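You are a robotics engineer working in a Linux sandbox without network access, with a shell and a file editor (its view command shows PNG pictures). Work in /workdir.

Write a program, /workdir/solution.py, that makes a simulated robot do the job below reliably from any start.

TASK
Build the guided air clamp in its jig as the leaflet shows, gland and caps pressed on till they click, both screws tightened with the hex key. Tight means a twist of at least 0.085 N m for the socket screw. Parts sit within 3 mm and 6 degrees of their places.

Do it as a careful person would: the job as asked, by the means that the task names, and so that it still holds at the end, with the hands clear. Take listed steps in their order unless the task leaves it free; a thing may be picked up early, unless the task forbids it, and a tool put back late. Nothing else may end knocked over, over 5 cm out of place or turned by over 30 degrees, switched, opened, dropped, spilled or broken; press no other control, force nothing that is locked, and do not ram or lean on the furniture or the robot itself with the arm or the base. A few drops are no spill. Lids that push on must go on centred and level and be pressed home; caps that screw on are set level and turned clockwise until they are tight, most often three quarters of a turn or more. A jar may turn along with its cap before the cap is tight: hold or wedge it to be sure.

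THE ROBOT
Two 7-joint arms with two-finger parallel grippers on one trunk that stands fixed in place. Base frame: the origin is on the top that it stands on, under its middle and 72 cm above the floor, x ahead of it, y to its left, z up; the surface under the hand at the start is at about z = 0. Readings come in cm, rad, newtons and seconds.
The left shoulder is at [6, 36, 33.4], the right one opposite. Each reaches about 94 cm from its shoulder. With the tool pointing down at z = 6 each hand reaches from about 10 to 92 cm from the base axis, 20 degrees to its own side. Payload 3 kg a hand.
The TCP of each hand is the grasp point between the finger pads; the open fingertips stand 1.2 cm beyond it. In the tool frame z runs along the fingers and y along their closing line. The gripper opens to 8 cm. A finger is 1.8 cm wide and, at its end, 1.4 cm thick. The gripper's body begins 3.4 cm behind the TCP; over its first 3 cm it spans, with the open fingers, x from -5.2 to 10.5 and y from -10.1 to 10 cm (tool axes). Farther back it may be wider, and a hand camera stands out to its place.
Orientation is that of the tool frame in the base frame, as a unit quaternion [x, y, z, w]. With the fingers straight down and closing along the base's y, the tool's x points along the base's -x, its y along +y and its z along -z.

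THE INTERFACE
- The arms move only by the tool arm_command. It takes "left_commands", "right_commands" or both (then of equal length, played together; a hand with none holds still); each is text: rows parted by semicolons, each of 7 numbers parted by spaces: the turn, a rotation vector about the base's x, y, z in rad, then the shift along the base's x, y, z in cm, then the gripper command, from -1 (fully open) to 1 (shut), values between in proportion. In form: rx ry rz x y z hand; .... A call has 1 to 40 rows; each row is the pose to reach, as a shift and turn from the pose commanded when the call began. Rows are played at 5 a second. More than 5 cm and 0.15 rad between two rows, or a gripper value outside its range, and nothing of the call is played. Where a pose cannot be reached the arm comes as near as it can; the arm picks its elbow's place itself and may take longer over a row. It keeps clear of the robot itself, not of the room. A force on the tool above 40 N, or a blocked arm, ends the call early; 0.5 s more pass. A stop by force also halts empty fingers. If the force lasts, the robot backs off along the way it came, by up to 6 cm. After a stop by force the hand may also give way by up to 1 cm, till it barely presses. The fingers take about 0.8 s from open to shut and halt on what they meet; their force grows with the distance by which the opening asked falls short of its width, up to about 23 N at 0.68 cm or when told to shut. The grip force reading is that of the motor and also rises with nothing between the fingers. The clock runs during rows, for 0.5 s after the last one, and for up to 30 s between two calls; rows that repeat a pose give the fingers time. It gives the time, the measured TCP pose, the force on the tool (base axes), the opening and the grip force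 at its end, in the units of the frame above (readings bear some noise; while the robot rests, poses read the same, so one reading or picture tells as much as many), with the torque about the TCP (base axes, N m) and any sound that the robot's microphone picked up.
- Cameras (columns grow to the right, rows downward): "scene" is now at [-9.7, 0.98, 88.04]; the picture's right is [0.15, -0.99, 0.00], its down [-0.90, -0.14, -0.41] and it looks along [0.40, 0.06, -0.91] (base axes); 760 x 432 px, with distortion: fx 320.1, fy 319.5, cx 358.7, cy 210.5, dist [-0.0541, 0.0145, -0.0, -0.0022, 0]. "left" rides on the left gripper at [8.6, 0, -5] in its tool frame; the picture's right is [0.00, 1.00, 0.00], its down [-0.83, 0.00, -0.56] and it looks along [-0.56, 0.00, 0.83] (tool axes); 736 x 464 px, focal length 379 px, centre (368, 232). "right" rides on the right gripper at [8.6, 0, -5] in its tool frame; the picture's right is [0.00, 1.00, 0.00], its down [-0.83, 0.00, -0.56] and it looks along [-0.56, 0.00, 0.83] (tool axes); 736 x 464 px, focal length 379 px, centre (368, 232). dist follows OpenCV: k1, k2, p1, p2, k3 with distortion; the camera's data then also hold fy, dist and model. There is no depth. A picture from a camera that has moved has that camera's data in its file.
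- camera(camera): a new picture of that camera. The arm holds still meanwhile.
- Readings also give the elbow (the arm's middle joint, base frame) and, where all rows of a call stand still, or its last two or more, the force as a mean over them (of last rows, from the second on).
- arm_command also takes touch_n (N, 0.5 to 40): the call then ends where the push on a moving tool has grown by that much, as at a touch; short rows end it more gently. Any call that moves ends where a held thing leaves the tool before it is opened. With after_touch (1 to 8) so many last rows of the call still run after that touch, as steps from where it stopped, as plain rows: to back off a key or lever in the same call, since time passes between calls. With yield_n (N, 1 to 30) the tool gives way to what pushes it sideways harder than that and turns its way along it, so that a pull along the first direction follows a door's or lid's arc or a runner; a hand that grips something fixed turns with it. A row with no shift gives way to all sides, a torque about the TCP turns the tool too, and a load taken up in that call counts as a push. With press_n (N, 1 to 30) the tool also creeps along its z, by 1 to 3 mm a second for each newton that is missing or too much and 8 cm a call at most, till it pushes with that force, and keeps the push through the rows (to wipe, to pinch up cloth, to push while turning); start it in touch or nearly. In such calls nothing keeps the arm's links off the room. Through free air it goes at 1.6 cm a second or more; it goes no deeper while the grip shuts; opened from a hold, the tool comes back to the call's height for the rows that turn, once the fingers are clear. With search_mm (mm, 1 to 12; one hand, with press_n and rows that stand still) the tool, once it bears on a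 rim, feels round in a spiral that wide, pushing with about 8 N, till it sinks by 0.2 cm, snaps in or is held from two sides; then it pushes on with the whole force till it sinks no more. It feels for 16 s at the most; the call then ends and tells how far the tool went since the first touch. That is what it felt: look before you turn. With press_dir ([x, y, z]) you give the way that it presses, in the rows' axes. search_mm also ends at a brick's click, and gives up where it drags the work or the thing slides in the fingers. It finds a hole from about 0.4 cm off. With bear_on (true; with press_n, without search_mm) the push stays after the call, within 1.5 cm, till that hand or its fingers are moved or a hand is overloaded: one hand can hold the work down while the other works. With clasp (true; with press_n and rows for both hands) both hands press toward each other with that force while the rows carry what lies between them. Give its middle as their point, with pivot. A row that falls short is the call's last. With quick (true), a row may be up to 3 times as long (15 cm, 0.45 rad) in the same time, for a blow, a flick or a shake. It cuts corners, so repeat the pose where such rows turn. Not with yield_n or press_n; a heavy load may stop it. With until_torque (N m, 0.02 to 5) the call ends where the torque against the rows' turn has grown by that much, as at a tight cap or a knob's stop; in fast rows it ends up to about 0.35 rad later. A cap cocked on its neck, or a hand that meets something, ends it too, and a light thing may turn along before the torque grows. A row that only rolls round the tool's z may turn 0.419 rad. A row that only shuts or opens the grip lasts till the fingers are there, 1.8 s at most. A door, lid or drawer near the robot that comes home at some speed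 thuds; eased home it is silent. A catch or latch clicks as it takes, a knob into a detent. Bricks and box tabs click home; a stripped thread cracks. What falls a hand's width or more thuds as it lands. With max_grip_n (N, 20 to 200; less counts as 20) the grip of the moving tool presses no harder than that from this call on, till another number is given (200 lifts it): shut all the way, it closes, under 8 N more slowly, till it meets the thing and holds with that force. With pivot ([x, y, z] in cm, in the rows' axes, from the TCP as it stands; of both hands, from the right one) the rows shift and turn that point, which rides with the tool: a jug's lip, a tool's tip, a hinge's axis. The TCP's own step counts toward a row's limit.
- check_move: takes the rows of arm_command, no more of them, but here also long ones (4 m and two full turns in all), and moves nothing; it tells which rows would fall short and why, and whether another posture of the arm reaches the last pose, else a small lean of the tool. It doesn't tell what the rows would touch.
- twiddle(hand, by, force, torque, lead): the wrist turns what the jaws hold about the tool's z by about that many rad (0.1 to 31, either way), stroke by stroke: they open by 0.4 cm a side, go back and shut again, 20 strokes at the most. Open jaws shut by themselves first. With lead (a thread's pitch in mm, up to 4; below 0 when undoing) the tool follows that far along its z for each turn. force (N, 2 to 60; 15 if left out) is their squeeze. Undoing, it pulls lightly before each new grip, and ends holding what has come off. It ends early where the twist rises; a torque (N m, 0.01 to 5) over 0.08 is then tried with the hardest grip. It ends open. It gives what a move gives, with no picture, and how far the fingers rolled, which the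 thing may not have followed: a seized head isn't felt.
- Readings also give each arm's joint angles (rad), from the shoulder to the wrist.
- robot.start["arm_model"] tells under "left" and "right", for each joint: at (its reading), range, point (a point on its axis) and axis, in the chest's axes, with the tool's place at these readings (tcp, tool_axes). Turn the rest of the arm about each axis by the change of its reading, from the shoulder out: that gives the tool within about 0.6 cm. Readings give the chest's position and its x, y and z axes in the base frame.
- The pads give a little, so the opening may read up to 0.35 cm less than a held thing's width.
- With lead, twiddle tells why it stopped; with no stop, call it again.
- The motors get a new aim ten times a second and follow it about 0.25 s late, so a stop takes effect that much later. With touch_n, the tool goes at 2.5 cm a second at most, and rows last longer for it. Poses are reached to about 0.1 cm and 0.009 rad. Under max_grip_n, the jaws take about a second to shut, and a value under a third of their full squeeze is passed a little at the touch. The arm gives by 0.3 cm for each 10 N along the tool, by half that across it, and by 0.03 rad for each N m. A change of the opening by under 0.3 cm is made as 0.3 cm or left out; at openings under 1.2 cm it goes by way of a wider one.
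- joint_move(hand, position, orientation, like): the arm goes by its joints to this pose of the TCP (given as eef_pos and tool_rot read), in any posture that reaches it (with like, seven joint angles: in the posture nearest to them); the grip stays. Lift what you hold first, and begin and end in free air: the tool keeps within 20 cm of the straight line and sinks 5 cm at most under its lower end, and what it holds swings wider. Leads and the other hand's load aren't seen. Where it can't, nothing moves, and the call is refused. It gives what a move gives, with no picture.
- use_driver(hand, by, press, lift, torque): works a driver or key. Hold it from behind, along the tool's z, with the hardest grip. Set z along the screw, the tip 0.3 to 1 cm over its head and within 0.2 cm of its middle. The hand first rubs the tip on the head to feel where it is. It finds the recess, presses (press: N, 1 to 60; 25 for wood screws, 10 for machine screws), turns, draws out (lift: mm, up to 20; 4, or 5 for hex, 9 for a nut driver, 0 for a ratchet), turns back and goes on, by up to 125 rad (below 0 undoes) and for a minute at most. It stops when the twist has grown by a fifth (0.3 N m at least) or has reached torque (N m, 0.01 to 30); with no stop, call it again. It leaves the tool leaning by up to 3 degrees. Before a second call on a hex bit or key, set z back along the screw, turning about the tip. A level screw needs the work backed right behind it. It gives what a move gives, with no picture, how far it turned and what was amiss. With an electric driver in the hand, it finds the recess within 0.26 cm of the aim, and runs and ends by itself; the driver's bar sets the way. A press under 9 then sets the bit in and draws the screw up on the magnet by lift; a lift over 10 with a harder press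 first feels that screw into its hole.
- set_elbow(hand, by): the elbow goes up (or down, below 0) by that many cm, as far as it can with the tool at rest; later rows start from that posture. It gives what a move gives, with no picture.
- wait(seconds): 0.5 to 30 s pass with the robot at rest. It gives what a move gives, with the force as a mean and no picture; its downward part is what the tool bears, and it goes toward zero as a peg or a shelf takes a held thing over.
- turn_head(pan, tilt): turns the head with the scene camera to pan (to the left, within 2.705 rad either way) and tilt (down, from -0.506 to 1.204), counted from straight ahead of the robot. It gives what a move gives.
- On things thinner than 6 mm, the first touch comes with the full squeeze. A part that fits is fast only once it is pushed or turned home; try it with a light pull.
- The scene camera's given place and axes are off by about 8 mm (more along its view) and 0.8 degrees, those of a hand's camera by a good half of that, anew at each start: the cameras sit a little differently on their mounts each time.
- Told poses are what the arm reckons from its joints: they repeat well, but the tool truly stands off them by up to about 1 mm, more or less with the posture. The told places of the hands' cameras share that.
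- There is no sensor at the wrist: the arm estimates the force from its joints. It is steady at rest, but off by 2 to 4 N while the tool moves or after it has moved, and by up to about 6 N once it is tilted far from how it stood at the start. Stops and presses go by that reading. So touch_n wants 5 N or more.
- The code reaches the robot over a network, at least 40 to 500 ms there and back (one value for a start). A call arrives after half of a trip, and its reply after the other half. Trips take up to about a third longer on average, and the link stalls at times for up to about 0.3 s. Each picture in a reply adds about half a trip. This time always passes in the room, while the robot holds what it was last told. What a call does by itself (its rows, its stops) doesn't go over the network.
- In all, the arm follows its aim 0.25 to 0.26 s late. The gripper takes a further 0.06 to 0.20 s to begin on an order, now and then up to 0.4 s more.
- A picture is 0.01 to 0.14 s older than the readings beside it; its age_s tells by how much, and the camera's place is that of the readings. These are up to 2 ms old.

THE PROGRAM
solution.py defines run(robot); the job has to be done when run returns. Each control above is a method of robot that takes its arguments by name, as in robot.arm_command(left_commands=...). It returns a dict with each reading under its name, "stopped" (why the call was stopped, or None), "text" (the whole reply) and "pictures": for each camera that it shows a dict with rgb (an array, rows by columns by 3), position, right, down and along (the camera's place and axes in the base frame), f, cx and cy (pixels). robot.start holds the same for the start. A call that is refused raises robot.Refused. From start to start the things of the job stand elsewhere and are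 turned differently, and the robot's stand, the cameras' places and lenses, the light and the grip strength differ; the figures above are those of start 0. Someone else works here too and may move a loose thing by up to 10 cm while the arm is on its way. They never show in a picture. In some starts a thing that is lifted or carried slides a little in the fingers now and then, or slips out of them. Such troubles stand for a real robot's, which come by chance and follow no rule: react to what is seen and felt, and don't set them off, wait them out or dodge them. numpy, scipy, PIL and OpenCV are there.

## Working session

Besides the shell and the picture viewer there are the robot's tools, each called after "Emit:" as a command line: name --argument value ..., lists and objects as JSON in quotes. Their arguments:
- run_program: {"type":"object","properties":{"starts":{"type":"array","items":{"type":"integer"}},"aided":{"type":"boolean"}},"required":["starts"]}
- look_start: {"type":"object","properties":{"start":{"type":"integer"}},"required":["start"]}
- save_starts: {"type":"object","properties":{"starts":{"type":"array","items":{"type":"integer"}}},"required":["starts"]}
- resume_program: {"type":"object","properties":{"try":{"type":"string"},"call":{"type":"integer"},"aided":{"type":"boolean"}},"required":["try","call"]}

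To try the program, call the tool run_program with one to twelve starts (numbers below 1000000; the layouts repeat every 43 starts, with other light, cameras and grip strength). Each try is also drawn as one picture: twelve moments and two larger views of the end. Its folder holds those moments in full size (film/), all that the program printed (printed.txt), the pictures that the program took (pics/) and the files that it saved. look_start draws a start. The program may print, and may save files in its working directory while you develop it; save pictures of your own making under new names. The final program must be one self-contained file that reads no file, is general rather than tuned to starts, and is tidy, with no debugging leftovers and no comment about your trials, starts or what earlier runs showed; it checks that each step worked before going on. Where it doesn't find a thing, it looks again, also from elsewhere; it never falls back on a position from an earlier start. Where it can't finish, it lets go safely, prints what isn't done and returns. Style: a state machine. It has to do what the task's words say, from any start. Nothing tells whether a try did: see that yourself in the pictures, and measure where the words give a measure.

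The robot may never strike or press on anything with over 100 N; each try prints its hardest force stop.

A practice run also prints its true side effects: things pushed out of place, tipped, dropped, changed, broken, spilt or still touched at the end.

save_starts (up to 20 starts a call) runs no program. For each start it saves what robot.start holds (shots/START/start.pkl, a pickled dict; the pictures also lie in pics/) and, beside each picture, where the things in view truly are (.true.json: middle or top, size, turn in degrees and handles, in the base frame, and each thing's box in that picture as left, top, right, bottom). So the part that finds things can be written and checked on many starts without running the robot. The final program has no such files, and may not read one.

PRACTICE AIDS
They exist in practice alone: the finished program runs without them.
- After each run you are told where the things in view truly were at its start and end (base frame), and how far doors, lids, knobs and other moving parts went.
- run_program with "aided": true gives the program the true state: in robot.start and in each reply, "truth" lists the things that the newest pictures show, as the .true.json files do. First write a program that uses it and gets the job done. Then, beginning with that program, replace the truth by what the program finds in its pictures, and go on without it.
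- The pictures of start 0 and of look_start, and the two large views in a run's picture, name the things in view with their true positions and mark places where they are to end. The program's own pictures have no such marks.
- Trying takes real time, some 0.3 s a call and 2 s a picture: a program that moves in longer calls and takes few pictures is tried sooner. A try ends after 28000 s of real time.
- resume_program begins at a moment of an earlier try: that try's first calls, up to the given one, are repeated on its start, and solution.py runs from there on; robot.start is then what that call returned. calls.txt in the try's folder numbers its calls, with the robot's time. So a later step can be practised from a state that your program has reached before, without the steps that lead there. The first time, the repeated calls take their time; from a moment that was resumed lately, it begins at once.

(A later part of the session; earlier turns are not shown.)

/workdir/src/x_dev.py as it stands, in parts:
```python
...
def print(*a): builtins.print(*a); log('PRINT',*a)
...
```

```bash
cd /workdir && ls && diff solution.py final_v1.py && wc solution.py && python -c "import solution; print('ok')"
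```

```text
cal10.pkl
cal2.pkl
e1.py
e2.py
e3.py
e4.py
e5.py
e6.py
e7.py
e8.py
e9.py
ed.py
ext.py
final_v1.py
findtest.py
idall.py
idt.py
ins.py
kk.sh
km.py
layouts.py
lib0.py
lt.py
meas.py
mk.py
mock.py
mont.py
o1.txt
o2.txt
off.py
pa0.txt
pa1.txt
pics
planall.py
plantest.py
runs
shots
solution.py
src
src_bak1
src_bak2
src_bak3
src_bak4
start0
state3.pkl
states.pkl
stocktest.py
summ.py
t.py
t1.py
t10.py
t11.py
t12.py
t13.py
t14.py
t2.py
t3.py
t4.py
t5.py
t6.py
t7.py
t8.py
t9.py
top.py
unused.py
v
vw.py
x_base.py
x_drop.py
x_k1.py
x_key.py
x_keydrop.py
x_keydrop2.py
x_lost.py
x_one.py
x_seal.py
x_stop.py
x_t.py
x_wedge.py
  2197  13560 109795 solution.py
ok
```

Emit:
run_program --starts '[201,212,223,234]' --aided false

```text
start 201: the program ran to its end; ended at 1301 s after 654 calls; force stops 0; side effects: none; picture: runs/070_start201/film.png
truly, at the start (base frame, cm): cylinder body middle [19.6, 18.3, 3.0], turned 145.0 degrees; piston middle [36.2, 30.5, 5.2], turned -73.0 degrees; bumper ring middle [25.3, 4.4, 0.5], turned 132.0 degrees; guide bush middle [19.8, -3.6, 1.3], turned 10.0 degrees; guide rod middle [44.0, 25.5, 5.6], turned -90.0 degrees; guide bush middle [31.5, 17.9, 1.3], turned 146.0 degrees; guide rod middle [44.0, 19.5, 5.6], turned -90.0 degrees; push plate middle [20.2, -9.0, 0.6], turned 180.0 degrees; seal plate middle [14.6, -16.7, 0.4], turned -148.0 degrees; port block middle [36.9, -16.3, 1.5], turned 148.0 degrees; rod gland middle [43.6, 38.8, 0.9], turned 149.0 degrees; lock cap middle [12.6, -1.5, 0.8], turned 129.0 degrees; lock cap middle [39.4, 12.6, 0.8], turned 35.0 degrees; lock cap middle [30.2, 10.9, 0.8], turned 89.0 degrees; socket screw middle [47.1, -33.3, 1.9], turned 94.0 degrees; tee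 handle hex key middle [44.0, -27.0, 7.5], turned -90.0 degrees
truly, at the end (base frame, cm): cylinder body middle [33.7, 0.0, 3.8], turned -90.0 degrees; push plate middle [34.9, 0.0, 10.4], turned -91.0 degrees; seal plate middle [31.7, 0.1, 3.3], turned 88.0 degrees; port block middle [31.7, 0.1, 5.2], turned -91.0 degrees; rod gland middle [35.0, 0.0, 6.9], turned 155.0 degrees; lock cap middle [35.0, 3.0, 11.8], turned 112.0 degrees; lock cap middle [34.9, -3.0, 11.8], turned 5.0 degrees; lock cap middle [35.0, 0.0, 11.8], turned 59.0 degrees; tee handle hex key middle [44.0, -27.0, 7.5], turned -90.0 degrees; leaflet middle [63.8, 0.8, 13.3], turned -88.0 degrees
The clamp is built, both screws are tight and the key is back in its holder.

start 212: the program ran to its end; ended at 1660 s after 718 calls; force stops 0; side effects: none; picture: runs/070_start212/film.png
truly, at the start (base frame, cm): cylinder body middle [29.3, 28.1, 3.0], turned -129.0 degrees; piston middle [27.2, 39.5, 5.2], turned -67.0 degrees; bumper ring middle [26.8, 12.0, 0.5], turned -54.0 degrees; guide bush middle [39.2, 48.8, 1.3], turned 176.0 degrees; guide rod middle [44.0, 40.5, 5.6], turned -90.0 degrees; guide bush middle [48.7, 8.9, 1.3], turned 167.0 degrees; guide rod middle [44.0, 34.5, 5.6], turned -90.0 degrees; push plate middle [29.4, -11.6, 0.6], turned -169.0 degrees; seal plate middle [10.4, 0.9, 0.4], turned -55.0 degrees; port block middle [28.2, -24.2, 1.5], turned 65.0 degrees; rod gland middle [38.4, 38.6, 0.9], turned -84.0 degrees; lock cap middle [41.0, -5.8, 0.8], turned -79.0 degrees; lock cap middle [34.8, -22.7, 0.8], turned 59.0 degrees; lock cap middle [39.1, 4.1, 0.8], turned 175.0 degrees; leaflet middle [67.5, 17.8, 13.3], turned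 -88.0 degrees; tee handle hex key middle [44.0, -12.0, 7.5], turned -90.0 degrees
truly, at the end (base frame, cm): cylinder body middle [33.7, 15.0, 3.8], turned -91.0 degrees; guide bush middle [34.9, 12.0, 6.5], turned 40.0 degrees; guide rod middle [34.9, 12.0, 6.8], turned -105.0 degrees; push plate middle [34.9, 15.0, 10.4], turned -92.0 degrees; seal plate middle [31.7, 15.1, 3.3], turned -91.0 degrees; port block middle [31.7, 15.1, 5.2], turned -90.0 degrees; rod gland middle [35.0, 15.0, 6.9], turned -114.0 degrees; lock cap middle [34.9, 12.0, 11.8], turned -49.0 degrees; lock cap middle [35.1, 17.9, 11.8], turned 148.0 degrees; lock cap middle [35.0, 15.0, 11.8], turned 159.0 degrees; socket screw middle [31.7, 12.0, 4.2], turned 125.0 degrees; socket screw middle [31.7, 18.0, 4.2], turned -68.0 degrees; tee handle hex key middle [44.0, -12.0, 7.5], turned -89.0 degrees; leaflet middle [67.5, 17.8, 13.3], turned -88.0 degrees
The bush slipped out of the fingers.
The clamp is built, both screws are tight and the key is back in its holder.

start 223: the program ran to its end; ended at 1302 s after 617 calls; force stops 0; side effects: none; picture: runs/070_start223/film.png
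truly, at the start (base frame, cm): cylinder body middle [18.3, 11.8, 3.0], turned -83.0 degrees; piston middle [27.4, 36.6, 5.2], turned -77.0 degrees; bumper ring middle [34.6, 35.1, 0.5], turned -164.0 degrees; guide bush middle [44.6, 7.4, 1.3], turned -69.0 degrees; guide rod middle [44.0, 35.5, 5.6], turned -90.0 degrees; guide bush middle [54.7, 28.0, 1.3], turned -102.0 degrees; guide rod middle [44.0, 29.5, 5.6], turned -90.0 degrees; push plate middle [27.4, -17.7, 0.6], turned -147.0 degrees; seal plate middle [17.9, -3.4, 0.4], turned -68.0 degrees; port block middle [31.7, -0.2, 1.5], turned 25.0 degrees; lock cap middle [33.8, 18.2, 0.8], turned -27.0 degrees; lock cap middle [38.9, 20.9, 0.8], turned 30.0 degrees; lock cap middle [40.6, 14.2, 0.8], turned -102.0 degrees; socket screw middle [29.3, 17.3, 1.9], turned -142.0 degrees; socket screw middle [53.1, 0.5, 1.9], turned -136.0 degrees; tee handle hex key middle [44.0, -17.0, 7.5], turned -90.0 degrees
truly, at the end (base frame, cm): cylinder body middle [33.7, 10.0, 3.8], turned -91.0 degrees; piston middle [35.0, 10.0, 6.8], turned -66.0 degrees; guide bush middle [34.9, 7.0, 6.5], turned -102.0 degrees; guide rod middle [34.9, 13.0, 6.8], turned -166.0 degrees; guide bush middle [35.0, 13.0, 6.5], turned 157.0 degrees; guide rod middle [34.9, 7.0, 6.8], turned -90.0 degrees; push plate middle [34.9, 10.0, 10.4], turned -91.0 degrees; seal plate middle [31.6, 10.0, 3.3], turned 89.0 degrees; port block middle [31.7, 10.1, 5.2], turned -90.0 degrees; rod gland middle [35.0, 10.0, 6.9], turned 127.0 degrees; lock cap middle [34.9, 13.0, 11.8], turned -42.0 degrees; lock cap middle [35.0, 10.0, 11.8], turned 2.0 degrees; lock cap middle [34.9, 7.0, 11.8], turned -162.0 degrees; socket screw middle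 [31.7, 7.0, 4.2], turned 175.0 degrees; socket screw middle [31.7, 13.0, 4.2], turned -122.0 degrees; tee handle hex key middle [44.0, -17.0, 7.5], turned -90.0 degrees
The plate slipped out of the fingers.
The clamp is built, both screws are tight and the key is back in its holder.

start 234: the program ran to its end; ended at 1368 s after 603 calls; force stops 0; side effects: none; picture: runs/070_start234/film.png
truly, at the start (base frame, cm): cylinder body middle [46.6, 42.1, 3.0], turned 93.0 degrees; piston middle [30.6, 33.6, 5.2], turned -95.0 degrees; bumper ring middle [10.7, 11.2, 0.5], turned -116.0 degrees; guide bush middle [45.2, 8.3, 1.3], turned 141.0 degrees; guide rod middle [39.0, 30.5, 5.6], turned -90.0 degrees; guide bush middle [19.8, 12.5, 1.3], turned 30.0 degrees; guide rod middle [39.0, 24.5, 5.6], turned -90.0 degrees; push plate middle [33.6, -7.5, 0.6], turned 91.0 degrees; seal plate middle [29.8, -25.8, 0.4], turned 76.0 degrees; port block middle [28.3, -39.0, 1.5], turned 130.0 degrees; rod gland middle [22.5, 19.1, 0.9], turned 78.0 degrees; lock cap middle [20.4, -9.5, 0.8], turned 27.0 degrees; lock cap middle [42.6, -29.5, 0.8], turned 110.0 degrees; lock cap middle [19.9, 7.1, 0.8], turned -171.0 degrees; socket screw middle [43.3, -12.4, 1.9], turned 178.0 degrees; socket screw middle [38.3, 2.8, 1.9], turned 178.0 degrees
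truly, at the end (base frame, cm): cylinder body middle [28.7, 5.0, 3.8], turned -91.0 degrees; guide bush middle [30.0, 2.0, 6.5], turned -158.0 degrees; guide bush middle [30.1, 8.1, 6.5], turned -68.0 degrees; push plate middle [30.0, 5.0, 10.4], turned 88.0 degrees; seal plate middle [26.7, 5.0, 3.3], turned 89.0 degrees; port block middle [26.7, 5.0, 5.2], turned -91.0 degrees; rod gland middle [30.0, 5.0, 6.9], turned 99.0 degrees; lock cap middle [30.0, 2.0, 11.8], turned 26.0 degrees; lock cap middle [30.1, 8.0, 11.8], turned 140.0 degrees; lock cap middle [30.0, 5.0, 11.8], turned 155.0 degrees; tee handle hex key middle [39.0, -22.1, 7.5], turned -90.0 degrees; leaflet middle [59.9, -6.9, 13.3], turned -94.0 degrees
The clamp is built, both screws are tight and the key is back in its holder.
```

```bash
cd /workdir && for d in runs/070_*; do echo $d; ls -l --time-style=full-iso $d | head -8; ls -l --time-style=full-iso $d/pics | sed -n '2p;$p'; cat $d/printed.txt; grep -c . $d/calls.txt; done; ls -ld --time-style=full-iso runs/067_* runs/066_* runs/063_* | head -40
```

```text
runs/070_start201
total 1516
-rw-r--r-- 1 agent agent   15053 1970-01-01 00:00:00.000000000 +0000 calls.txt
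drwxr-xr-x 2 agent agent    4096 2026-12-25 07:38:13.432043680 +0000 film
-rw-r--r-- 1 agent agent 1404474 1970-01-01 00:00:00.000000000 +0000 film.png
drwxr-xr-x 2 agent agent   12288 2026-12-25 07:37:23.150257761 +0000 pics
-rw-r--r-- 1 agent agent      77 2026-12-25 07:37:25.178803984 +0000 printed.txt
-rw-r--r-- 1 agent agent  109795 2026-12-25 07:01:10.497204351 +0000 solution.py
-rw-r--r-- 1 agent agent    193 1970-01-01 00:00:00.000000000 +0000 000_left.json
-rw-r--r-- 1 agent agent 403040 1970-01-01 00:00:00.000000000 +0000 707_left.png
The clamp is built, both screws are tight and the key is back in its holder.
654
runs/070_start212
total 1576
-rw-r--r-- 1 agent agent   16566 1970-01-01 00:00:00.000000000 +0000 calls.txt
drwxr-xr-x 2 agent agent    4096 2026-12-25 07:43:44.664059515 +0000 film
-rw-r--r-- 1 agent agent 1462063 1970-01-01 00:00:00.000000000 +0000 film.png
drwxr-xr-x 2 agent agent   12288 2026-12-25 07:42:45.440684771 +0000 pics
-rw-r--r-- 1 agent agent     114 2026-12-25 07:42:47.668901581 +0000 printed.txt
-rw-r--r-- 1 agent agent  109795 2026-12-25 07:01:12.737281179 +0000 solution.py
-rw-r--r-- 1 agent agent    193 1970-01-01 00:00:00.000000000 +0000 000_left.json
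-rw-r--r-- 1 agent agent 438157 1970-01-01 00:00:00.000000000 +0000 776_right.png
The bush slipped out of the fingers.
The clamp is built, both screws are tight and the key is back in its holder.
718
runs/070_start223
total 1552
-rw-r--r-- 1 agent agent   13979 1970-01-01 00:00:00.000000000 +0000 calls.txt
drwxr-xr-x 2 agent agent    4096 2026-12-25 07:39:48.524048226 +0000 film
-rw-r--r-- 1 agent agent 1440879 1970-01-01 00:00:00.000000000 +0000 film.png
drwxr-xr-x 2 agent agent   12288 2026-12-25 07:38:58.314422797 +0000 pics
-rw-r--r-- 1 agent agent     115 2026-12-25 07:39:00.278103413 +0000 printed.txt
-rw-r--r-- 1 agent agent  109795 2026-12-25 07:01:11.465142863 +0000 solution.py
-rw-r--r-- 1 agent agent    189 1970-01-01 00:00:00.000000000 +0000 000_left.json
-rw-r--r-- 1 agent agent 368943 1970-01-01 00:00:00.000000000 +0000 668_right.png
The plate slipped out of the fingers.
The clamp is built, both screws are tight and the key is back in its holder.
611
runs/070_start234
total 1496
-rw-r--r-- 1 agent agent   13804 1970-01-01 00:00:00.000000000 +0000 calls.txt
drwxr-xr-x 2 agent agent    4096 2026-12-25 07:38:10.400043535 +0000 film
-rw-r--r-- 1 agent agent 1381006 1970-01-01 00:00:00.000000000 +0000 film.png
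drwxr-xr-x 2 agent agent   12288 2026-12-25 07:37:15.268261906 +0000 pics
-rw-r--r-- 1 agent agent      77 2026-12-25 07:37:17.605874170 +0000 printed.txt
-rw-r--r-- 1 agent agent  109795 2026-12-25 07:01:13.042295353 +0000 solution.py
-rw-r--r-- 1 agent agent    194 1970-01-01 00:00:00.000000000 +0000 000_left.json
-rw-r--r-- 1 agent agent 402184 1970-01-01 00:00:00.000000000 +0000 658_left.png
The clamp is built, both screws are tight and the key is back in its holder.
602
drwxr-xr-x 4 agent agent  4096 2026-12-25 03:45:18.591375595 +0000 runs/063_start106
drwxr-xr-x 4 agent agent  4096 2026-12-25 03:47:50.551382860 +0000 runs/063_start146
drwxr-xr-x 4 agent agent  4096 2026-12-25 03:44:26.947373126 +0000 runs/063_start40
drwxr-xr-x 4 agent agent  4096 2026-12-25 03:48:43.011385368 +0000 runs/063_start42
drwxr-xr-x 4 agent agent  4096 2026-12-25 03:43:15.959369732 +0000 runs/063_start64
drwxr-xr-x 4 agent agent  4096 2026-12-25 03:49:53.175388722 +0000 runs/063_start69
drwxr-xr-x 4 agent agent  4096 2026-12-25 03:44:00.047371840 +0000 runs/063_start87
drwxr-xr-x 4 agent agent  4096 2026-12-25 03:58:42.815414042 +0000 runs/063_start89
drwxr-xr-x 4 agent agent  4096 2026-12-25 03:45:03.387374868 +0000 runs/063_start91
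drwxr-xr-x 4 agent agent 12288 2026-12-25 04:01:15.323421333 +0000 runs/063_start93
drwxr-xr-x 4 agent agent  4096 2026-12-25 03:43:20.607369955 +0000 runs/063_start95
drwxr-xr-x 4 agent agent  4096 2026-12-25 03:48:59.747386168 +0000 runs/063_start98
drwxr-xr-x 4 agent agent  4096 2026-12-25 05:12:05.807624533 +0000 runs/066_start27
drwxr-xr-x 4 agent agent  4096 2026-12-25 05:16:32.451637280 +0000 runs/066_start28
drwxr-xr-x 4 agent agent  4096 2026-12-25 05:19:41.191646303 +0000 runs/066_start31
drwxr-xr-x 4 agent agent  4096 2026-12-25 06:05:27.755777606 +0000 runs/067_start147
drwxr-xr-x 4 agent agent  4096 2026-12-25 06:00:23.899763080 +0000 runs/067_start148
drwxr-xr-x 4 agent agent  4096 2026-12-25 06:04:53.887775987 +0000 runs/067_start150
drwxr-xr-x 4 agent agent  4096 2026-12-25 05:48:20.147728480 +0000 runs/067_start151
drwxr-xr-x 4 agent agent  4096 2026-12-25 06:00:36.899763701 +0000 runs/067_start152
drwxr-xr-x 4 agent agent  4096 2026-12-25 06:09:33.835789370 +0000 runs/067_start153
drwxr-xr-x 4 agent agent  4096 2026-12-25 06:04:18.307774286 +0000 runs/067_start154
drwxr-xr-x 4 agent agent  4096 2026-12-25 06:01:12.427765400 +0000 runs/067_start156
drwxr-xr-x 4 agent agent  4096 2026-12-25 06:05:29.723777700 +0000 runs/067_start157
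drwxr-xr-x 4 agent agent  4096 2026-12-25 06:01:50.699767229 +0000 runs/067_start158
drwxr-xr-x 4 agent agent  4096 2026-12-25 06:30:58.975850808 +0000 runs/067_start159
drwxr-xr-x 4 agent agent  4096 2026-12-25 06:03:27.295771847 +0000 runs/067_start160
```

View /workdir/runs/070_start201/film.png

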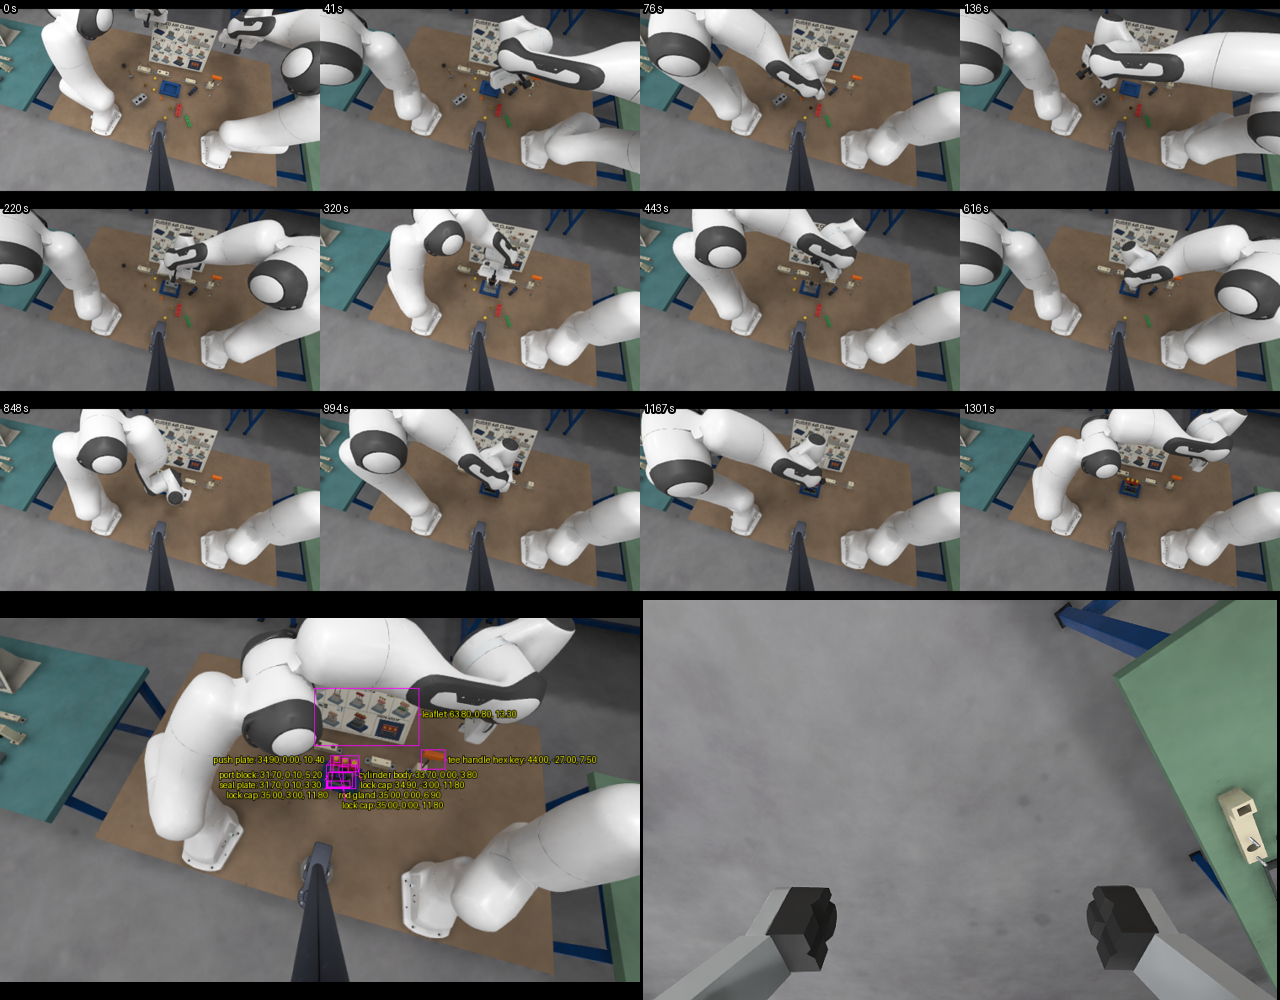

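Emit:
run_program --starts '[305,316,327,338,349,360,371,382]' --aided false

```text
start 305: the program ran to its end; ended at 1509 s after 752 calls; force stops 1, the hardest at 40 N; side effects: seal plate is still touched; picture: runs/071_start305/film.png
truly, at the start (base frame, cm): cylinder body middle [35.3, 41.4, 3.0], turned 122.0 degrees; piston middle [36.0, 27.6, 5.2], turned -96.0 degrees; bumper ring middle [39.0, 18.0, 0.5], turned -176.0 degrees; guide bush middle [50.1, -11.9, 1.3], turned 153.0 degrees; guide rod middle [44.0, 25.5, 5.6], turned -90.0 degrees; guide bush middle [41.2, -15.7, 1.3], turned 167.0 degrees; guide rod middle [44.0, 19.5, 5.6], turned -90.0 degrees; push plate middle [21.6, 5.9, 0.6], turned 32.0 degrees; seal plate middle [33.2, -24.1, 0.4], turned -170.0 degrees; port block middle [40.8, -34.1, 1.5], turned -19.0 degrees; rod gland middle [60.4, 22.5, 0.9], turned -154.0 degrees; lock cap middle [29.4, -10.9, 0.8], turned -113.0 degrees; lock cap middle [40.5, -2.9, 0.8], turned 45.0 degrees; lock cap middle [24.2, -18.6, 0.8], turned 17.0 degrees; tee handle hex key middle [44.0, -27.0, 7.5], turned -90.0 degrees; leaflet middle [66.0, -4.9, 13.3], turned -97.0 degrees
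truly, at the end (base frame, cm): cylinder body middle [33.6, -0.1, 3.8], turned -90.0 degrees; guide bush middle [34.9, -3.1, 6.5], turned -157.0 degrees; push plate middle [34.9, -0.1, 10.4], turned 90.0 degrees; seal plate middle [63.3, -58.6, 25.3], turned 43.0 degrees; port block middle [40.8, -34.1, 1.5], turned -19.0 degrees; rod gland middle [34.9, -0.1, 6.9], turned 125.0 degrees; lock cap middle [34.9, -0.1, 11.8], turned -99.0 degrees; lock cap middle [35.0, 2.9, 11.8], turned 106.0 degrees; lock cap middle [34.9, -3.1, 11.8], turned 46.0 degrees; socket screw middle [20.5, -22.0, 1.9], turned -1.0 degrees; tee handle hex key middle [44.0, -27.0, 7.5], turned -90.0 degrees
The body slipped out of the fingers.
The gland slipped out of the fingers.
Trouble: the seal does not go in.
Not done: fit the seal, fit the block, fit the screw, fit the screw, tighten a screw, tighten a screw, put the key back.

start 316: the program ran to its end; ended at 1310 s after 598 calls; force stops 0; side effects: none; picture: runs/071_start316/film.png
truly, at the start (base frame, cm): cylinder body middle [12.6, 17.5, 3.0], turned -58.0 degrees; piston middle [29.4, 14.7, 5.2], turned -62.0 degrees; bumper ring middle [41.4, 36.7, 0.5], turned 40.0 degrees; guide bush middle [16.9, -6.1, 1.3], turned 133.0 degrees; guide rod middle [44.0, 25.5, 5.6], turned -90.0 degrees; guide bush middle [29.2, 27.4, 1.3], turned -38.0 degrees; guide rod middle [44.0, 19.5, 5.6], turned -90.0 degrees; push plate middle [45.6, -20.6, 0.6], turned 1.0 degrees; seal plate middle [33.2, -26.4, 0.4], turned 116.0 degrees; port block middle [44.5, -42.5, 1.5], turned 112.0 degrees; rod gland middle [37.1, 17.1, 0.9], turned 176.0 degrees; lock cap middle [49.5, 1.2, 0.8], turned -77.0 degrees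; lock cap middle [30.9, 7.9, 0.8], turned -26.0 degrees; lock cap middle [10.5, -17.2, 0.8], turned -42.0 degrees; socket screw middle [53.8, -20.2, 1.9], turned 9.0 degrees; socket screw middle [30.9, -9.8, 1.9], turned -7.0 degrees
truly, at the end (base frame, cm): cylinder body middle [33.7, 0.0, 3.8], turned -91.0 degrees; guide bush middle [35.0, -3.0, 6.5], turned 112.0 degrees; guide bush middle [35.1, 3.1, 6.5], turned 22.0 degrees; push plate middle [35.0, 0.1, 10.4], turned 89.0 degrees; seal plate middle [31.7, 0.0, 3.3], turned 89.0 degrees; port block middle [31.7, 0.1, 5.2], turned -91.0 degrees; rod gland middle [35.0, 0.0, 6.9], turned 158.0 degrees; lock cap middle [35.0, -3.0, 11.8], turned -123.0 degrees; lock cap middle [35.1, 3.1, 11.8], turned -26.0 degrees; lock cap middle [35.0, 0.0, 11.8], turned 2.0 degrees; tee handle hex key middle [44.0, -26.9, 7.5], turned -90.0 degrees; leaflet middle [63.9, 5.0, 13.3], turned -87.0 degrees
The clamp is built, both screws are tight and the key is back in its holder.

start 327: the program ran to its end; ended at 1752 s after 759 calls; force stops 0; side effects: none; picture: runs/071_start327/film.png
truly, at the start (base frame, cm): cylinder body middle [33.9, 44.9, 3.0], turned -177.0 degrees; piston middle [21.5, 26.1, 5.2], turned -108.0 degrees; bumper ring middle [36.6, 23.6, 0.5], turned 157.0 degrees; guide bush middle [32.3, 2.7, 2.1], turned 143.0 degrees; guide rod middle [44.0, 25.5, 5.6], turned -90.0 degrees; guide bush middle [32.6, 35.7, 1.3], turned 52.0 degrees; guide rod middle [44.0, 19.5, 5.6], turned -90.0 degrees; push plate middle [25.3, 5.6, 0.6], turned 80.0 degrees; seal plate middle [49.4, -15.2, 0.4], turned 107.0 degrees; port block middle [22.0, -23.1, 1.5], turned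 37.0 degrees; rod gland middle [43.4, -2.2, 0.9], turned -139.0 degrees; lock cap middle [18.8, -2.5, 0.8], turned -91.0 degrees; lock cap middle [29.0, -13.9, 0.8], turned -77.0 degrees; lock cap middle [21.0, -34.3, 0.8], turned -86.0 degrees; socket screw middle [34.2, 12.5, 1.9], turned 150.0 degrees; socket screw middle [35.6, -17.5, 1.9], turned 102.0 degrees
truly, at the end (base frame, cm): cylinder body middle [33.7, 0.0, 3.8], turned -91.0 degrees; guide bush middle [34.9, -3.0, 6.5], turned 157.0 degrees; guide bush middle [35.1, 3.0, 6.5], turned 159.0 degrees; push plate middle [35.0, 0.0, 10.4], turned 89.0 degrees; seal plate middle [31.7, 0.0, 3.3], turned 89.0 degrees; port block middle [31.7, 0.0, 5.2], turned -92.0 degrees; rod gland middle [35.0, 0.0, 6.9], turned -111.0 degrees; lock cap middle [35.1, 3.0, 11.8], turned -17.0 degrees; lock cap middle [35.0, 0.0, 11.8], turned -48.0 degrees; lock cap middle [34.9, -3.0, 11.8], turned -10.0 degrees; socket screw middle [31.7, -3.0, 4.2], turned 96.0 degrees; tee handle hex key middle [44.0, -27.0, 7.5], turned -63.0 degrees
The cap slipped out of the fingers.
The clamp is built, both screws are tight and the key is back in its holder.

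start 338: the program ran to its end; ended at 1565 s after 669 calls; force stops 1, the hardest at 40 N; side effects: none; picture: runs/071_start338/film.png
truly, at the start (base frame, cm): cylinder body middle [35.6, 15.5, 3.0], turned -133.0 degrees; piston middle [20.6, 12.1, 5.2], turned -125.0 degrees; bumper ring middle [50.5, -0.1, 0.5], turned 25.0 degrees; guide bush middle [46.4, 31.9, 1.3], turned -12.0 degrees; guide rod middle [44.0, 25.5, 5.6], turned -90.0 degrees; guide bush middle [22.0, 19.4, 1.3], turned -27.0 degrees; guide rod middle [44.0, 19.5, 5.6], turned -90.0 degrees; push plate middle [25.4, -24.3, 0.6], turned -25.0 degrees; seal plate middle [19.3, -8.3, 0.4], turned -102.0 degrees; port block middle [25.3, -5.7, 1.5], turned 110.0 degrees; rod gland middle [51.2, -6.1, 0.9], turned 39.0 degrees; lock cap middle [21.7, 6.2, 0.8], turned 67.0 degrees; lock cap middle [24.2, -30.0, 0.8], turned 10.0 degrees; lock cap middle [35.2, -21.5, 0.8], turned -6.0 degrees; socket screw middle [37.1, -17.7, 1.9], turned 105.0 degrees; socket screw middle [24.1, -18.5, 1.9], turned 31.0 degrees
truly, at the end (base frame, cm): cylinder body middle [33.7, 0.0, 3.8], turned -91.0 degrees; guide bush middle [34.9, -3.1, 6.5], turned -113.0 degrees; guide bush middle [35.0, 2.9, 6.5], turned 22.0 degrees; push plate middle [34.9, 0.0, 10.4], turned -90.0 degrees; seal plate middle [31.7, 0.1, 3.3], turned 89.0 degrees; port block middle [31.7, 0.1, 5.2], turned 90.0 degrees; rod gland middle [35.0, 0.0, 6.9], turned 68.0 degrees; lock cap middle [35.0, 0.0, 11.8], turned 39.0 degrees; lock cap middle [35.0, 2.9, 11.8], turned -38.0 degrees; lock cap middle [34.9, -3.1, 11.8], turned 41.0 degrees; tee handle hex key middle [44.0, -26.9, 7.5], turned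 -91.0 degrees; leaflet middle [67.5, -0.8, 13.3], turned -88.0 degrees
The rod slipped out of the fingers.
The clamp is built, both screws are tight and the key is back in its holder.

start 349: the program ran to its end; ended at 1804 s after 743 calls; force stops 0; side effects: none; picture: runs/071_start349/film.png
truly, at the start (base frame, cm): cylinder body middle [51.8, 31.8, 3.0], turned -113.0 degrees; piston middle [26.6, 20.3, 5.2], turned -92.0 degrees; bumper ring middle [30.0, 33.7, 0.5], turned -153.0 degrees; guide bush middle [23.1, 7.6, 1.3], turned -37.0 degrees; guide rod middle [44.0, 25.5, 5.6], turned -90.0 degrees; guide bush middle [43.1, -0.6, 1.3], turned -19.0 degrees; guide rod middle [44.0, 19.5, 5.6], turned -90.0 degrees; push plate middle [33.4, -12.8, 0.6], turned 126.0 degrees; seal plate middle [37.5, -42.2, 0.4], turned 78.0 degrees; port block middle [51.2, -5.6, 1.5], turned 107.0 degrees; rod gland middle [33.0, 17.3, 0.9], turned -13.0 degrees; lock cap middle [20.0, -17.3, 0.8], turned -22.0 degrees; lock cap middle [31.0, -28.6, 0.8], turned 17.0 degrees; lock cap middle [28.4, -20.3, 0.8], turned -85.0 degrees; leaflet middle [66.8, -11.2, 13.3], turned -86.0 degrees; tee handle hex key middle [44.0, -27.0, 7.5], turned -90.0 degrees
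truly, at the end (base frame, cm): cylinder body middle [33.7, 0.0, 3.8], turned -91.0 degrees; push plate middle [35.0, 0.0, 10.4], turned 90.0 degrees; seal plate middle [31.7, 0.0, 3.3], turned -91.0 degrees; port block middle [31.7, 0.0, 5.2], turned 89.0 degrees; rod gland middle [35.0, 0.0, 6.9], turned -67.0 degrees; lock cap middle [35.0, 0.0, 11.8], turned 21.0 degrees; lock cap middle [35.1, 3.0, 11.8], turned 91.0 degrees; lock cap middle [35.0, -3.0, 11.8], turned -55.0 degrees; tee handle hex key middle [44.0, -26.9, 7.5], turned -90.0 degrees; leaflet middle [66.8, -11.2, 13.3], turned -86.0 degrees
The bush slipped out of the fingers.
The bush slipped out of the fingers.
The bush slipped out of the fingers.
The clamp is built, both screws are tight and the key is back in its holder.

start 360: the program ran to its end; ended at 1575 s after 748 calls; force stops 0; side effects: none; picture: runs/071_start360/film.png
truly, at the start (base frame, cm): cylinder body middle [13.8, 13.3, 3.0], turned 178.0 degrees; piston middle [33.5, 1.6, 5.2], turned -66.0 degrees; bumper ring middle [27.6, -6.5, 0.5], turned 81.0 degrees; guide bush middle [48.4, -14.7, 1.3], turned 6.0 degrees; guide rod middle [44.0, 15.5, 5.6], turned -90.0 degrees; guide bush middle [49.8, 13.1, 1.3], turned -102.0 degrees; guide rod middle [44.0, 9.5, 5.6], turned -90.0 degrees; push plate middle [34.6, -31.5, 0.6], turned 35.0 degrees; seal plate middle [13.1, -8.0, 0.4], turned 157.0 degrees; port block middle [31.8, -22.5, 1.5], turned -9.0 degrees; rod gland middle [42.4, -10.8, 0.9], turned -124.0 degrees; lock cap middle [23.4, 0.5, 0.8], turned -42.0 degrees; lock cap middle [39.2, -2.1, 0.8], turned 42.0 degrees; lock cap middle [20.1, -8.5, 0.8], turned -70.0 degrees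; tee handle hex key middle [44.0, -37.0, 7.5], turned -90.0 degrees; leaflet middle [63.8, -12.7, 13.3], turned -90.0 degrees
truly, at the end (base frame, cm): cylinder body middle [33.7, -10.0, 3.8], turned -91.0 degrees; piston middle [35.0, -10.0, 6.8], turned 92.0 degrees; guide bush middle [35.1, -7.1, 6.5], turned 112.0 degrees; guide rod middle [35.1, -7.1, 6.8], turned -136.0 degrees; guide bush middle [35.0, -13.0, 6.5], turned 112.0 degrees; guide rod middle [34.9, -13.0, 6.8], turned -121.0 degrees; push plate middle [35.0, -10.0, 10.4], turned 88.0 degrees; seal plate middle [31.7, -10.0, 3.3], turned -90.0 degrees; port block middle [31.7, -10.0, 5.2], turned -91.0 degrees; rod gland middle [35.0, -10.0, 6.9], turned -144.0 degrees; lock cap middle [34.9, -13.0, 11.8], turned -47.0 degrees; lock cap middle [35.1, -7.1, 11.8], turned 55.0 degrees; lock cap middle [35.0, -10.0, 11.8], turned -41.0 degrees; socket screw middle [31.7, -13.0, 4.2], turned 19.0 degrees; socket screw middle [31.7, -7.0, 4.2], turned 59.0 degrees; tee handle hex key middle [44.0, -37.1, 7.5], turned -90.0 degrees
The piston slipped out of the fingers.
The bush slipped out of the fingers.
The clamp is built, both screws are tight and the key is back in its holder.

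start 371: the program ran to its end; ended at 738 s after 371 calls; force stops 1, the hardest at 40 N; side effects: none; picture: runs/071_start371/film.png
truly, at the start (base frame, cm): cylinder body middle [32.8, 17.3, 3.0], turned -77.0 degrees; piston middle [18.0, 19.0, 5.2], turned -76.0 degrees; bumper ring middle [38.4, 27.3, 0.5], turned 109.0 degrees; guide bush middle [49.5, 14.4, 1.3], turned 143.0 degrees; guide rod middle [44.0, 25.5, 5.6], turned -90.0 degrees; guide bush middle [17.7, 12.6, 1.3], turned 172.0 degrees; guide rod middle [44.0, 19.5, 5.6], turned -90.0 degrees; push plate middle [21.3, -20.5, 0.6], turned 81.0 degrees; seal plate middle [49.4, -27.1, 0.4], turned -93.0 degrees; port block middle [9.6, -11.1, 1.5], turned 142.0 degrees; rod gland middle [16.5, -1.5, 0.9], turned 62.0 degrees; lock cap middle [26.8, -14.8, 0.8], turned 44.0 degrees; lock cap middle [48.9, -7.7, 0.8], turned -163.0 degrees; lock cap middle [50.3, 7.6, 0.8], turned 174.0 degrees; tee handle hex key middle [44.0, -27.0, 7.5], turned -90.0 degrees; leaflet middle [64.0, -1.8, 13.3], turned -94.0 degrees
truly, at the end (base frame, cm): cylinder body middle [33.8, 0.0, 3.8], turned -90.0 degrees; piston middle [35.1, -0.1, 6.8], turned -121.0 degrees; guide bush middle [35.0, 3.0, 6.5], turned 68.0 degrees; guide rod middle [35.0, -3.0, 6.8], turned -90.0 degrees; guide bush middle [35.0, -3.0, 6.5], turned 113.0 degrees; guide rod middle [45.8, -0.9, 0.8], turned 21.0 degrees; push plate middle [21.3, -20.5, 0.6], turned 81.0 degrees; seal plate middle [49.4, -27.1, 0.4], turned -93.0 degrees; port block middle [9.6, -11.1, 1.5], turned 142.0 degrees; rod gland middle [35.1, 0.0, 6.9], turned 21.0 degrees; lock cap middle [26.8, -14.8, 0.8], turned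 44.0 degrees; lock cap middle [48.9, -7.7, 0.8], turned -163.0 degrees; lock cap middle [50.3, 7.6, 0.8], turned 174.0 degrees; leaflet middle [63.0, 1.1, 13.3], turned -95.0 degrees; tee handle hex key middle [44.0, -27.0, 7.5], turned -90.0 degrees
The rod slipped out of the fingers.
Trouble: the right arm was stopped on its way.
Not done: fit the rod, fit the plate, fit the cap, fit the cap, fit the cap, fit the seal, fit the block, fit the screw, fit the screw, tighten a screw, tighten a screw, put the key back.

start 382: the program ran to its end; ended at 1543 s after 696 calls; force stops 0; side effects: none; picture: runs/071_start382/film.png
truly, at the start (base frame, cm): cylinder body middle [17.7, 20.5, 3.0], turned 81.0 degrees; piston middle [26.6, 30.2, 5.2], turned -65.0 degrees; bumper ring middle [27.4, -1.6, 0.5], turned 151.0 degrees; guide bush middle [32.8, 8.1, 2.1], turned -117.0 degrees; guide rod middle [44.0, 30.5, 5.6], turned -90.0 degrees; guide bush middle [39.1, 19.2, 1.3], turned -153.0 degrees; guide rod middle [44.0, 24.5, 5.6], turned -90.0 degrees; push plate middle [22.6, -14.7, 0.6], turned 34.0 degrees; seal plate middle [30.9, -15.3, 0.4], turned -90.0 degrees; port block middle [32.9, -33.8, 1.5], turned -67.0 degrees; rod gland middle [36.5, 36.8, 0.9], turned -162.0 degrees; lock cap middle [18.8, 7.6, 0.8], turned -112.0 degrees; lock cap middle [34.2, 13.3, 0.8], turned -65.0 degrees; lock cap middle [36.5, -20.3, 0.8], turned -47.0 degrees; tee handle hex key middle [44.0, -22.0, 7.5], turned -90.0 degrees; leaflet middle [65.5, -0.4, 13.3], turned -86.0 degrees
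truly, at the end (base frame, cm): cylinder body middle [33.7, 5.0, 3.8], turned -91.0 degrees; push plate middle [35.0, 4.9, 10.4], turned 89.0 degrees; seal plate middle [31.6, 5.0, 3.3], turned -91.0 degrees; port block middle [31.7, 5.0, 5.2], turned 89.0 degrees; rod gland middle [35.0, 5.0, 6.9], turned 172.0 degrees; lock cap middle [35.0, 4.9, 11.8], turned -115.0 degrees; lock cap middle [35.1, 7.9, 11.8], turned -97.0 degrees; lock cap middle [35.0, 1.9, 11.8], turned -1.0 degrees; tee handle hex key middle [44.1, -21.9, 7.5], turned -90.0 degrees; leaflet middle [65.5, -0.4, 13.3], turned -86.0 degrees
The clamp is built, both screws are tight and the key is back in its holder.
```

```bash
cd /workdir && tail -75 runs/071_start305/calls.txt | cut -c1-200; ls runs/071_start305/pics | grep png | tail -30 | tr '\n' ' '; echo; tail -30 runs/071_start371/calls.txt | cut -c1-200;  ls runs/071_start371/pics | grep png | tail -14 | tr '\n' ' '; cat vw.py
```

```text
675 1367.8 s joint_move
676 1368.1 s camera
677 1369.7 s joint_move
678 1370.0 s camera
679 1372.1 s joint_move
680 1372.3 s camera
681 1375.3 s arm_command
682 1376.9 s arm_command
683 1379.2 s joint_move
684 1383.0 s joint_move
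685 1383.3 s camera
686 1386.0 s joint_move
687 1386.2 s camera
688 1388.5 s joint_move
689 1388.7 s camera
690 1394.0 s joint_move
691 1394.2 s camera
692 1397.0 s joint_move
693 1397.2 s camera
694 1400.2 s joint_move
695 1400.5 s camera
696 1403.1 s joint_move
697 1403.3 s camera
698 1406.0 s joint_move
699 1406.2 s camera
700 1410.0 s joint_move
701 1410.3 s camera
702 1413.0 s joint_move
703 1413.3 s camera
704 1415.6 s joint_move
705 1415.8 s camera
706 1418.5 s joint_move
707 1418.8 s camera
708 1421.1 s arm_command
709 1424.5 s joint_move
710 1427.9 s joint_move
711 1431.4 s joint_move
712 1434.4 s joint_move
713 1436.9 s joint_move
714 1439.7 s arm_command
715 1439.9 s camera
716 1443.3 s joint_move
717 1443.6 s camera
718 1445.9 s arm_command
719 1448.6 s joint_move
720 1452.0 s joint_move
721 1453.2 s joint_move
722 1453.4 s camera
723 1456.3 s arm_command
724 1458.7 s joint_move
725 1461.8 s joint_move
726 1463.9 s joint_move
727 1464.1 s camera
728 1467.1 s joint_move
729 1470.3 s joint_move
730 1470.5 s camera
731 1476.6 s joint_move
732 1476.8 s camera
733 1481.2 s joint_move
734 1481.5 s camera
735 1483.6 s joint_move
736 1483.8 s camera
737 1486.7 s joint_move
738 1489.4 s joint_move
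739 1492.2 s joint_move
740 1495.7 s joint_move
741 1498.6 s joint_move
742 1498.8 s camera
743 1501.4 s joint_move
744 1501.6 s camera
745 1504.3 s joint_move
746 1504.6 s camera
747 1506.5 s joint_move
748 1506.8 s camera
749 1508.7 s arm_command
726_right.png 728_right.png 730_right.png 732_right.png 734_right.png 736_right.png 743_right.png 746_right.png 748_right.png 750_right.png 752_right.png 754_right.png 756_right.png 758_right.png 760_right.png 762_right.png 764_right.png 766_right.png 774_left.png 776_left.png 781_left.png 787_left.png 790_left.png 792_left.png 794_left.png 796_left.png 802_right.png 804_right.png 806_right.png 808_right.png 
340 684.8 s joint_move
341 688.2 s joint_move
342 688.3 s camera
343 692.8 s joint_move
344 692.9 s camera
345 694.6 s joint_move
346 694.7 s camera
347 696.6 s joint_move
348 696.7 s camera
349 699.4 s arm_command
350 701.4 s joint_move
351 702.7 s joint_move
352 702.8 s camera
353 704.7 s arm_command
354 707.1 s joint_move
355 708.1 s joint_move
356 708.2 s camera
357 710.3 s joint_move
358 710.4 s camera
359 712.3 s joint_move
360 712.4 s camera
361 729.5 s joint_move
362 729.5 s camera
363 731.6 s joint_move
364 731.7 s camera
365 733.7 s joint_move
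366 733.8 s camera
367 735.2 s joint_move
368 735.2 s camera
369 738.0 s arm_command
371_left.png 376_left.png 386_right.png 388_right.png 390_right.png 392_right.png 397_right.png 401_right.png 403_right.png 405_right.png 407_right.png 409_right.png 411_right.png 413_right.png # python vw.py RUN ids [crop|auto] [scale] [lab]
import sys
exec(open('meas.py').read())
PAL=np.array([(0,0,0),(70,90,110),(255,255,255),(150,220,220),(255,60,0),(0,200,0),(0,0,255),(0,140,255),(200,0,200),(0,255,255)],np.uint8)
def getv(run,i):
    f=sorted(glob.glob(f'runs/{run}*/v{int(i):03d}.pkl'),key=len)[0]; d=pickle.load(open(f,'rb')); T=d['told']
    pic=dict(rgb=cv2.imdecode(d['jpg'],1)[:,:,::-1],f=d['f'],cx=d['c'][0]+.5,cy=d['c'][1]+.5,position=T[:3,3],right=T[:3,0],down=T[:3,1],along=T[:3,2])
    v=View(pic,d['mount'],d['w'],d['side']); v.d=d; v.fits=[]; v.n=int(i)
    v.things=[]
    for k,p,ft in d['things']: t=Thing(k,p); t.fitted=ft; v.things.append(t)
    try:
        h=open(f[:-3]+'fit','rb')
        while 1: v.fits.append(pickle.load(h))
    except (EOFError,FileNotFoundError): pass
    return v
def show(v,items,crop=(0,0,736,464),sc=.6,lab=False):
    base=PAL[unexplained(v,v.things,v.d['table']) if lab==2 else colours(v)] if lab else np.ascontiguousarray(v.rgb[:,:,::-1]).astype(np.uint8)
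    im=cv2.resize(base[crop[1]:crop[3],crop[0]:crop[2]],None,fx=sc,fy=sc,interpolation=cv2.INTER_AREA if sc<1 else cv2.INTER_CUBIC)
    for (k,pose,scr),col in zip(items,[(255,0,255),(0,255,0),(255,255,0)]*5):
        v.screens=scr; px,n,shown=trace(v,SHAPES[k],pose)
        for p in px[shown]: cv2.circle(im,tuple(np.round((p-crop[:2]+.5)*sc-.5).astype(int)),1 if sc>1 else 0,col,-1)
    return im
if __name__=='__main__':
    run=sys.argv[1]; crop=eval(sys.argv[3]) if len(sys.argv)>3 else (0,0,736,464); sc=float(sys.argv[4]) if len(sys.argv)>4 else .6
    ims=[];L=[]
    for i in sys.argv[2].split(','):
        lab={'l':1,'u':2}.get(i[-1],0); v=getv(run,i.strip('lu')); best={}
        for k,p,s,scr in v.fits:
            if k not in best or s>best[k][0]: best[k]=(s,(k,p,scr))
        ims.append(show(v,[b[1] for b in best.values()],crop,sc,lab)); L.append(i)
    mont(ims,min(len(ims),max(1,int(1500//ims[0].shape[1]))),'v/a.png',L)
```

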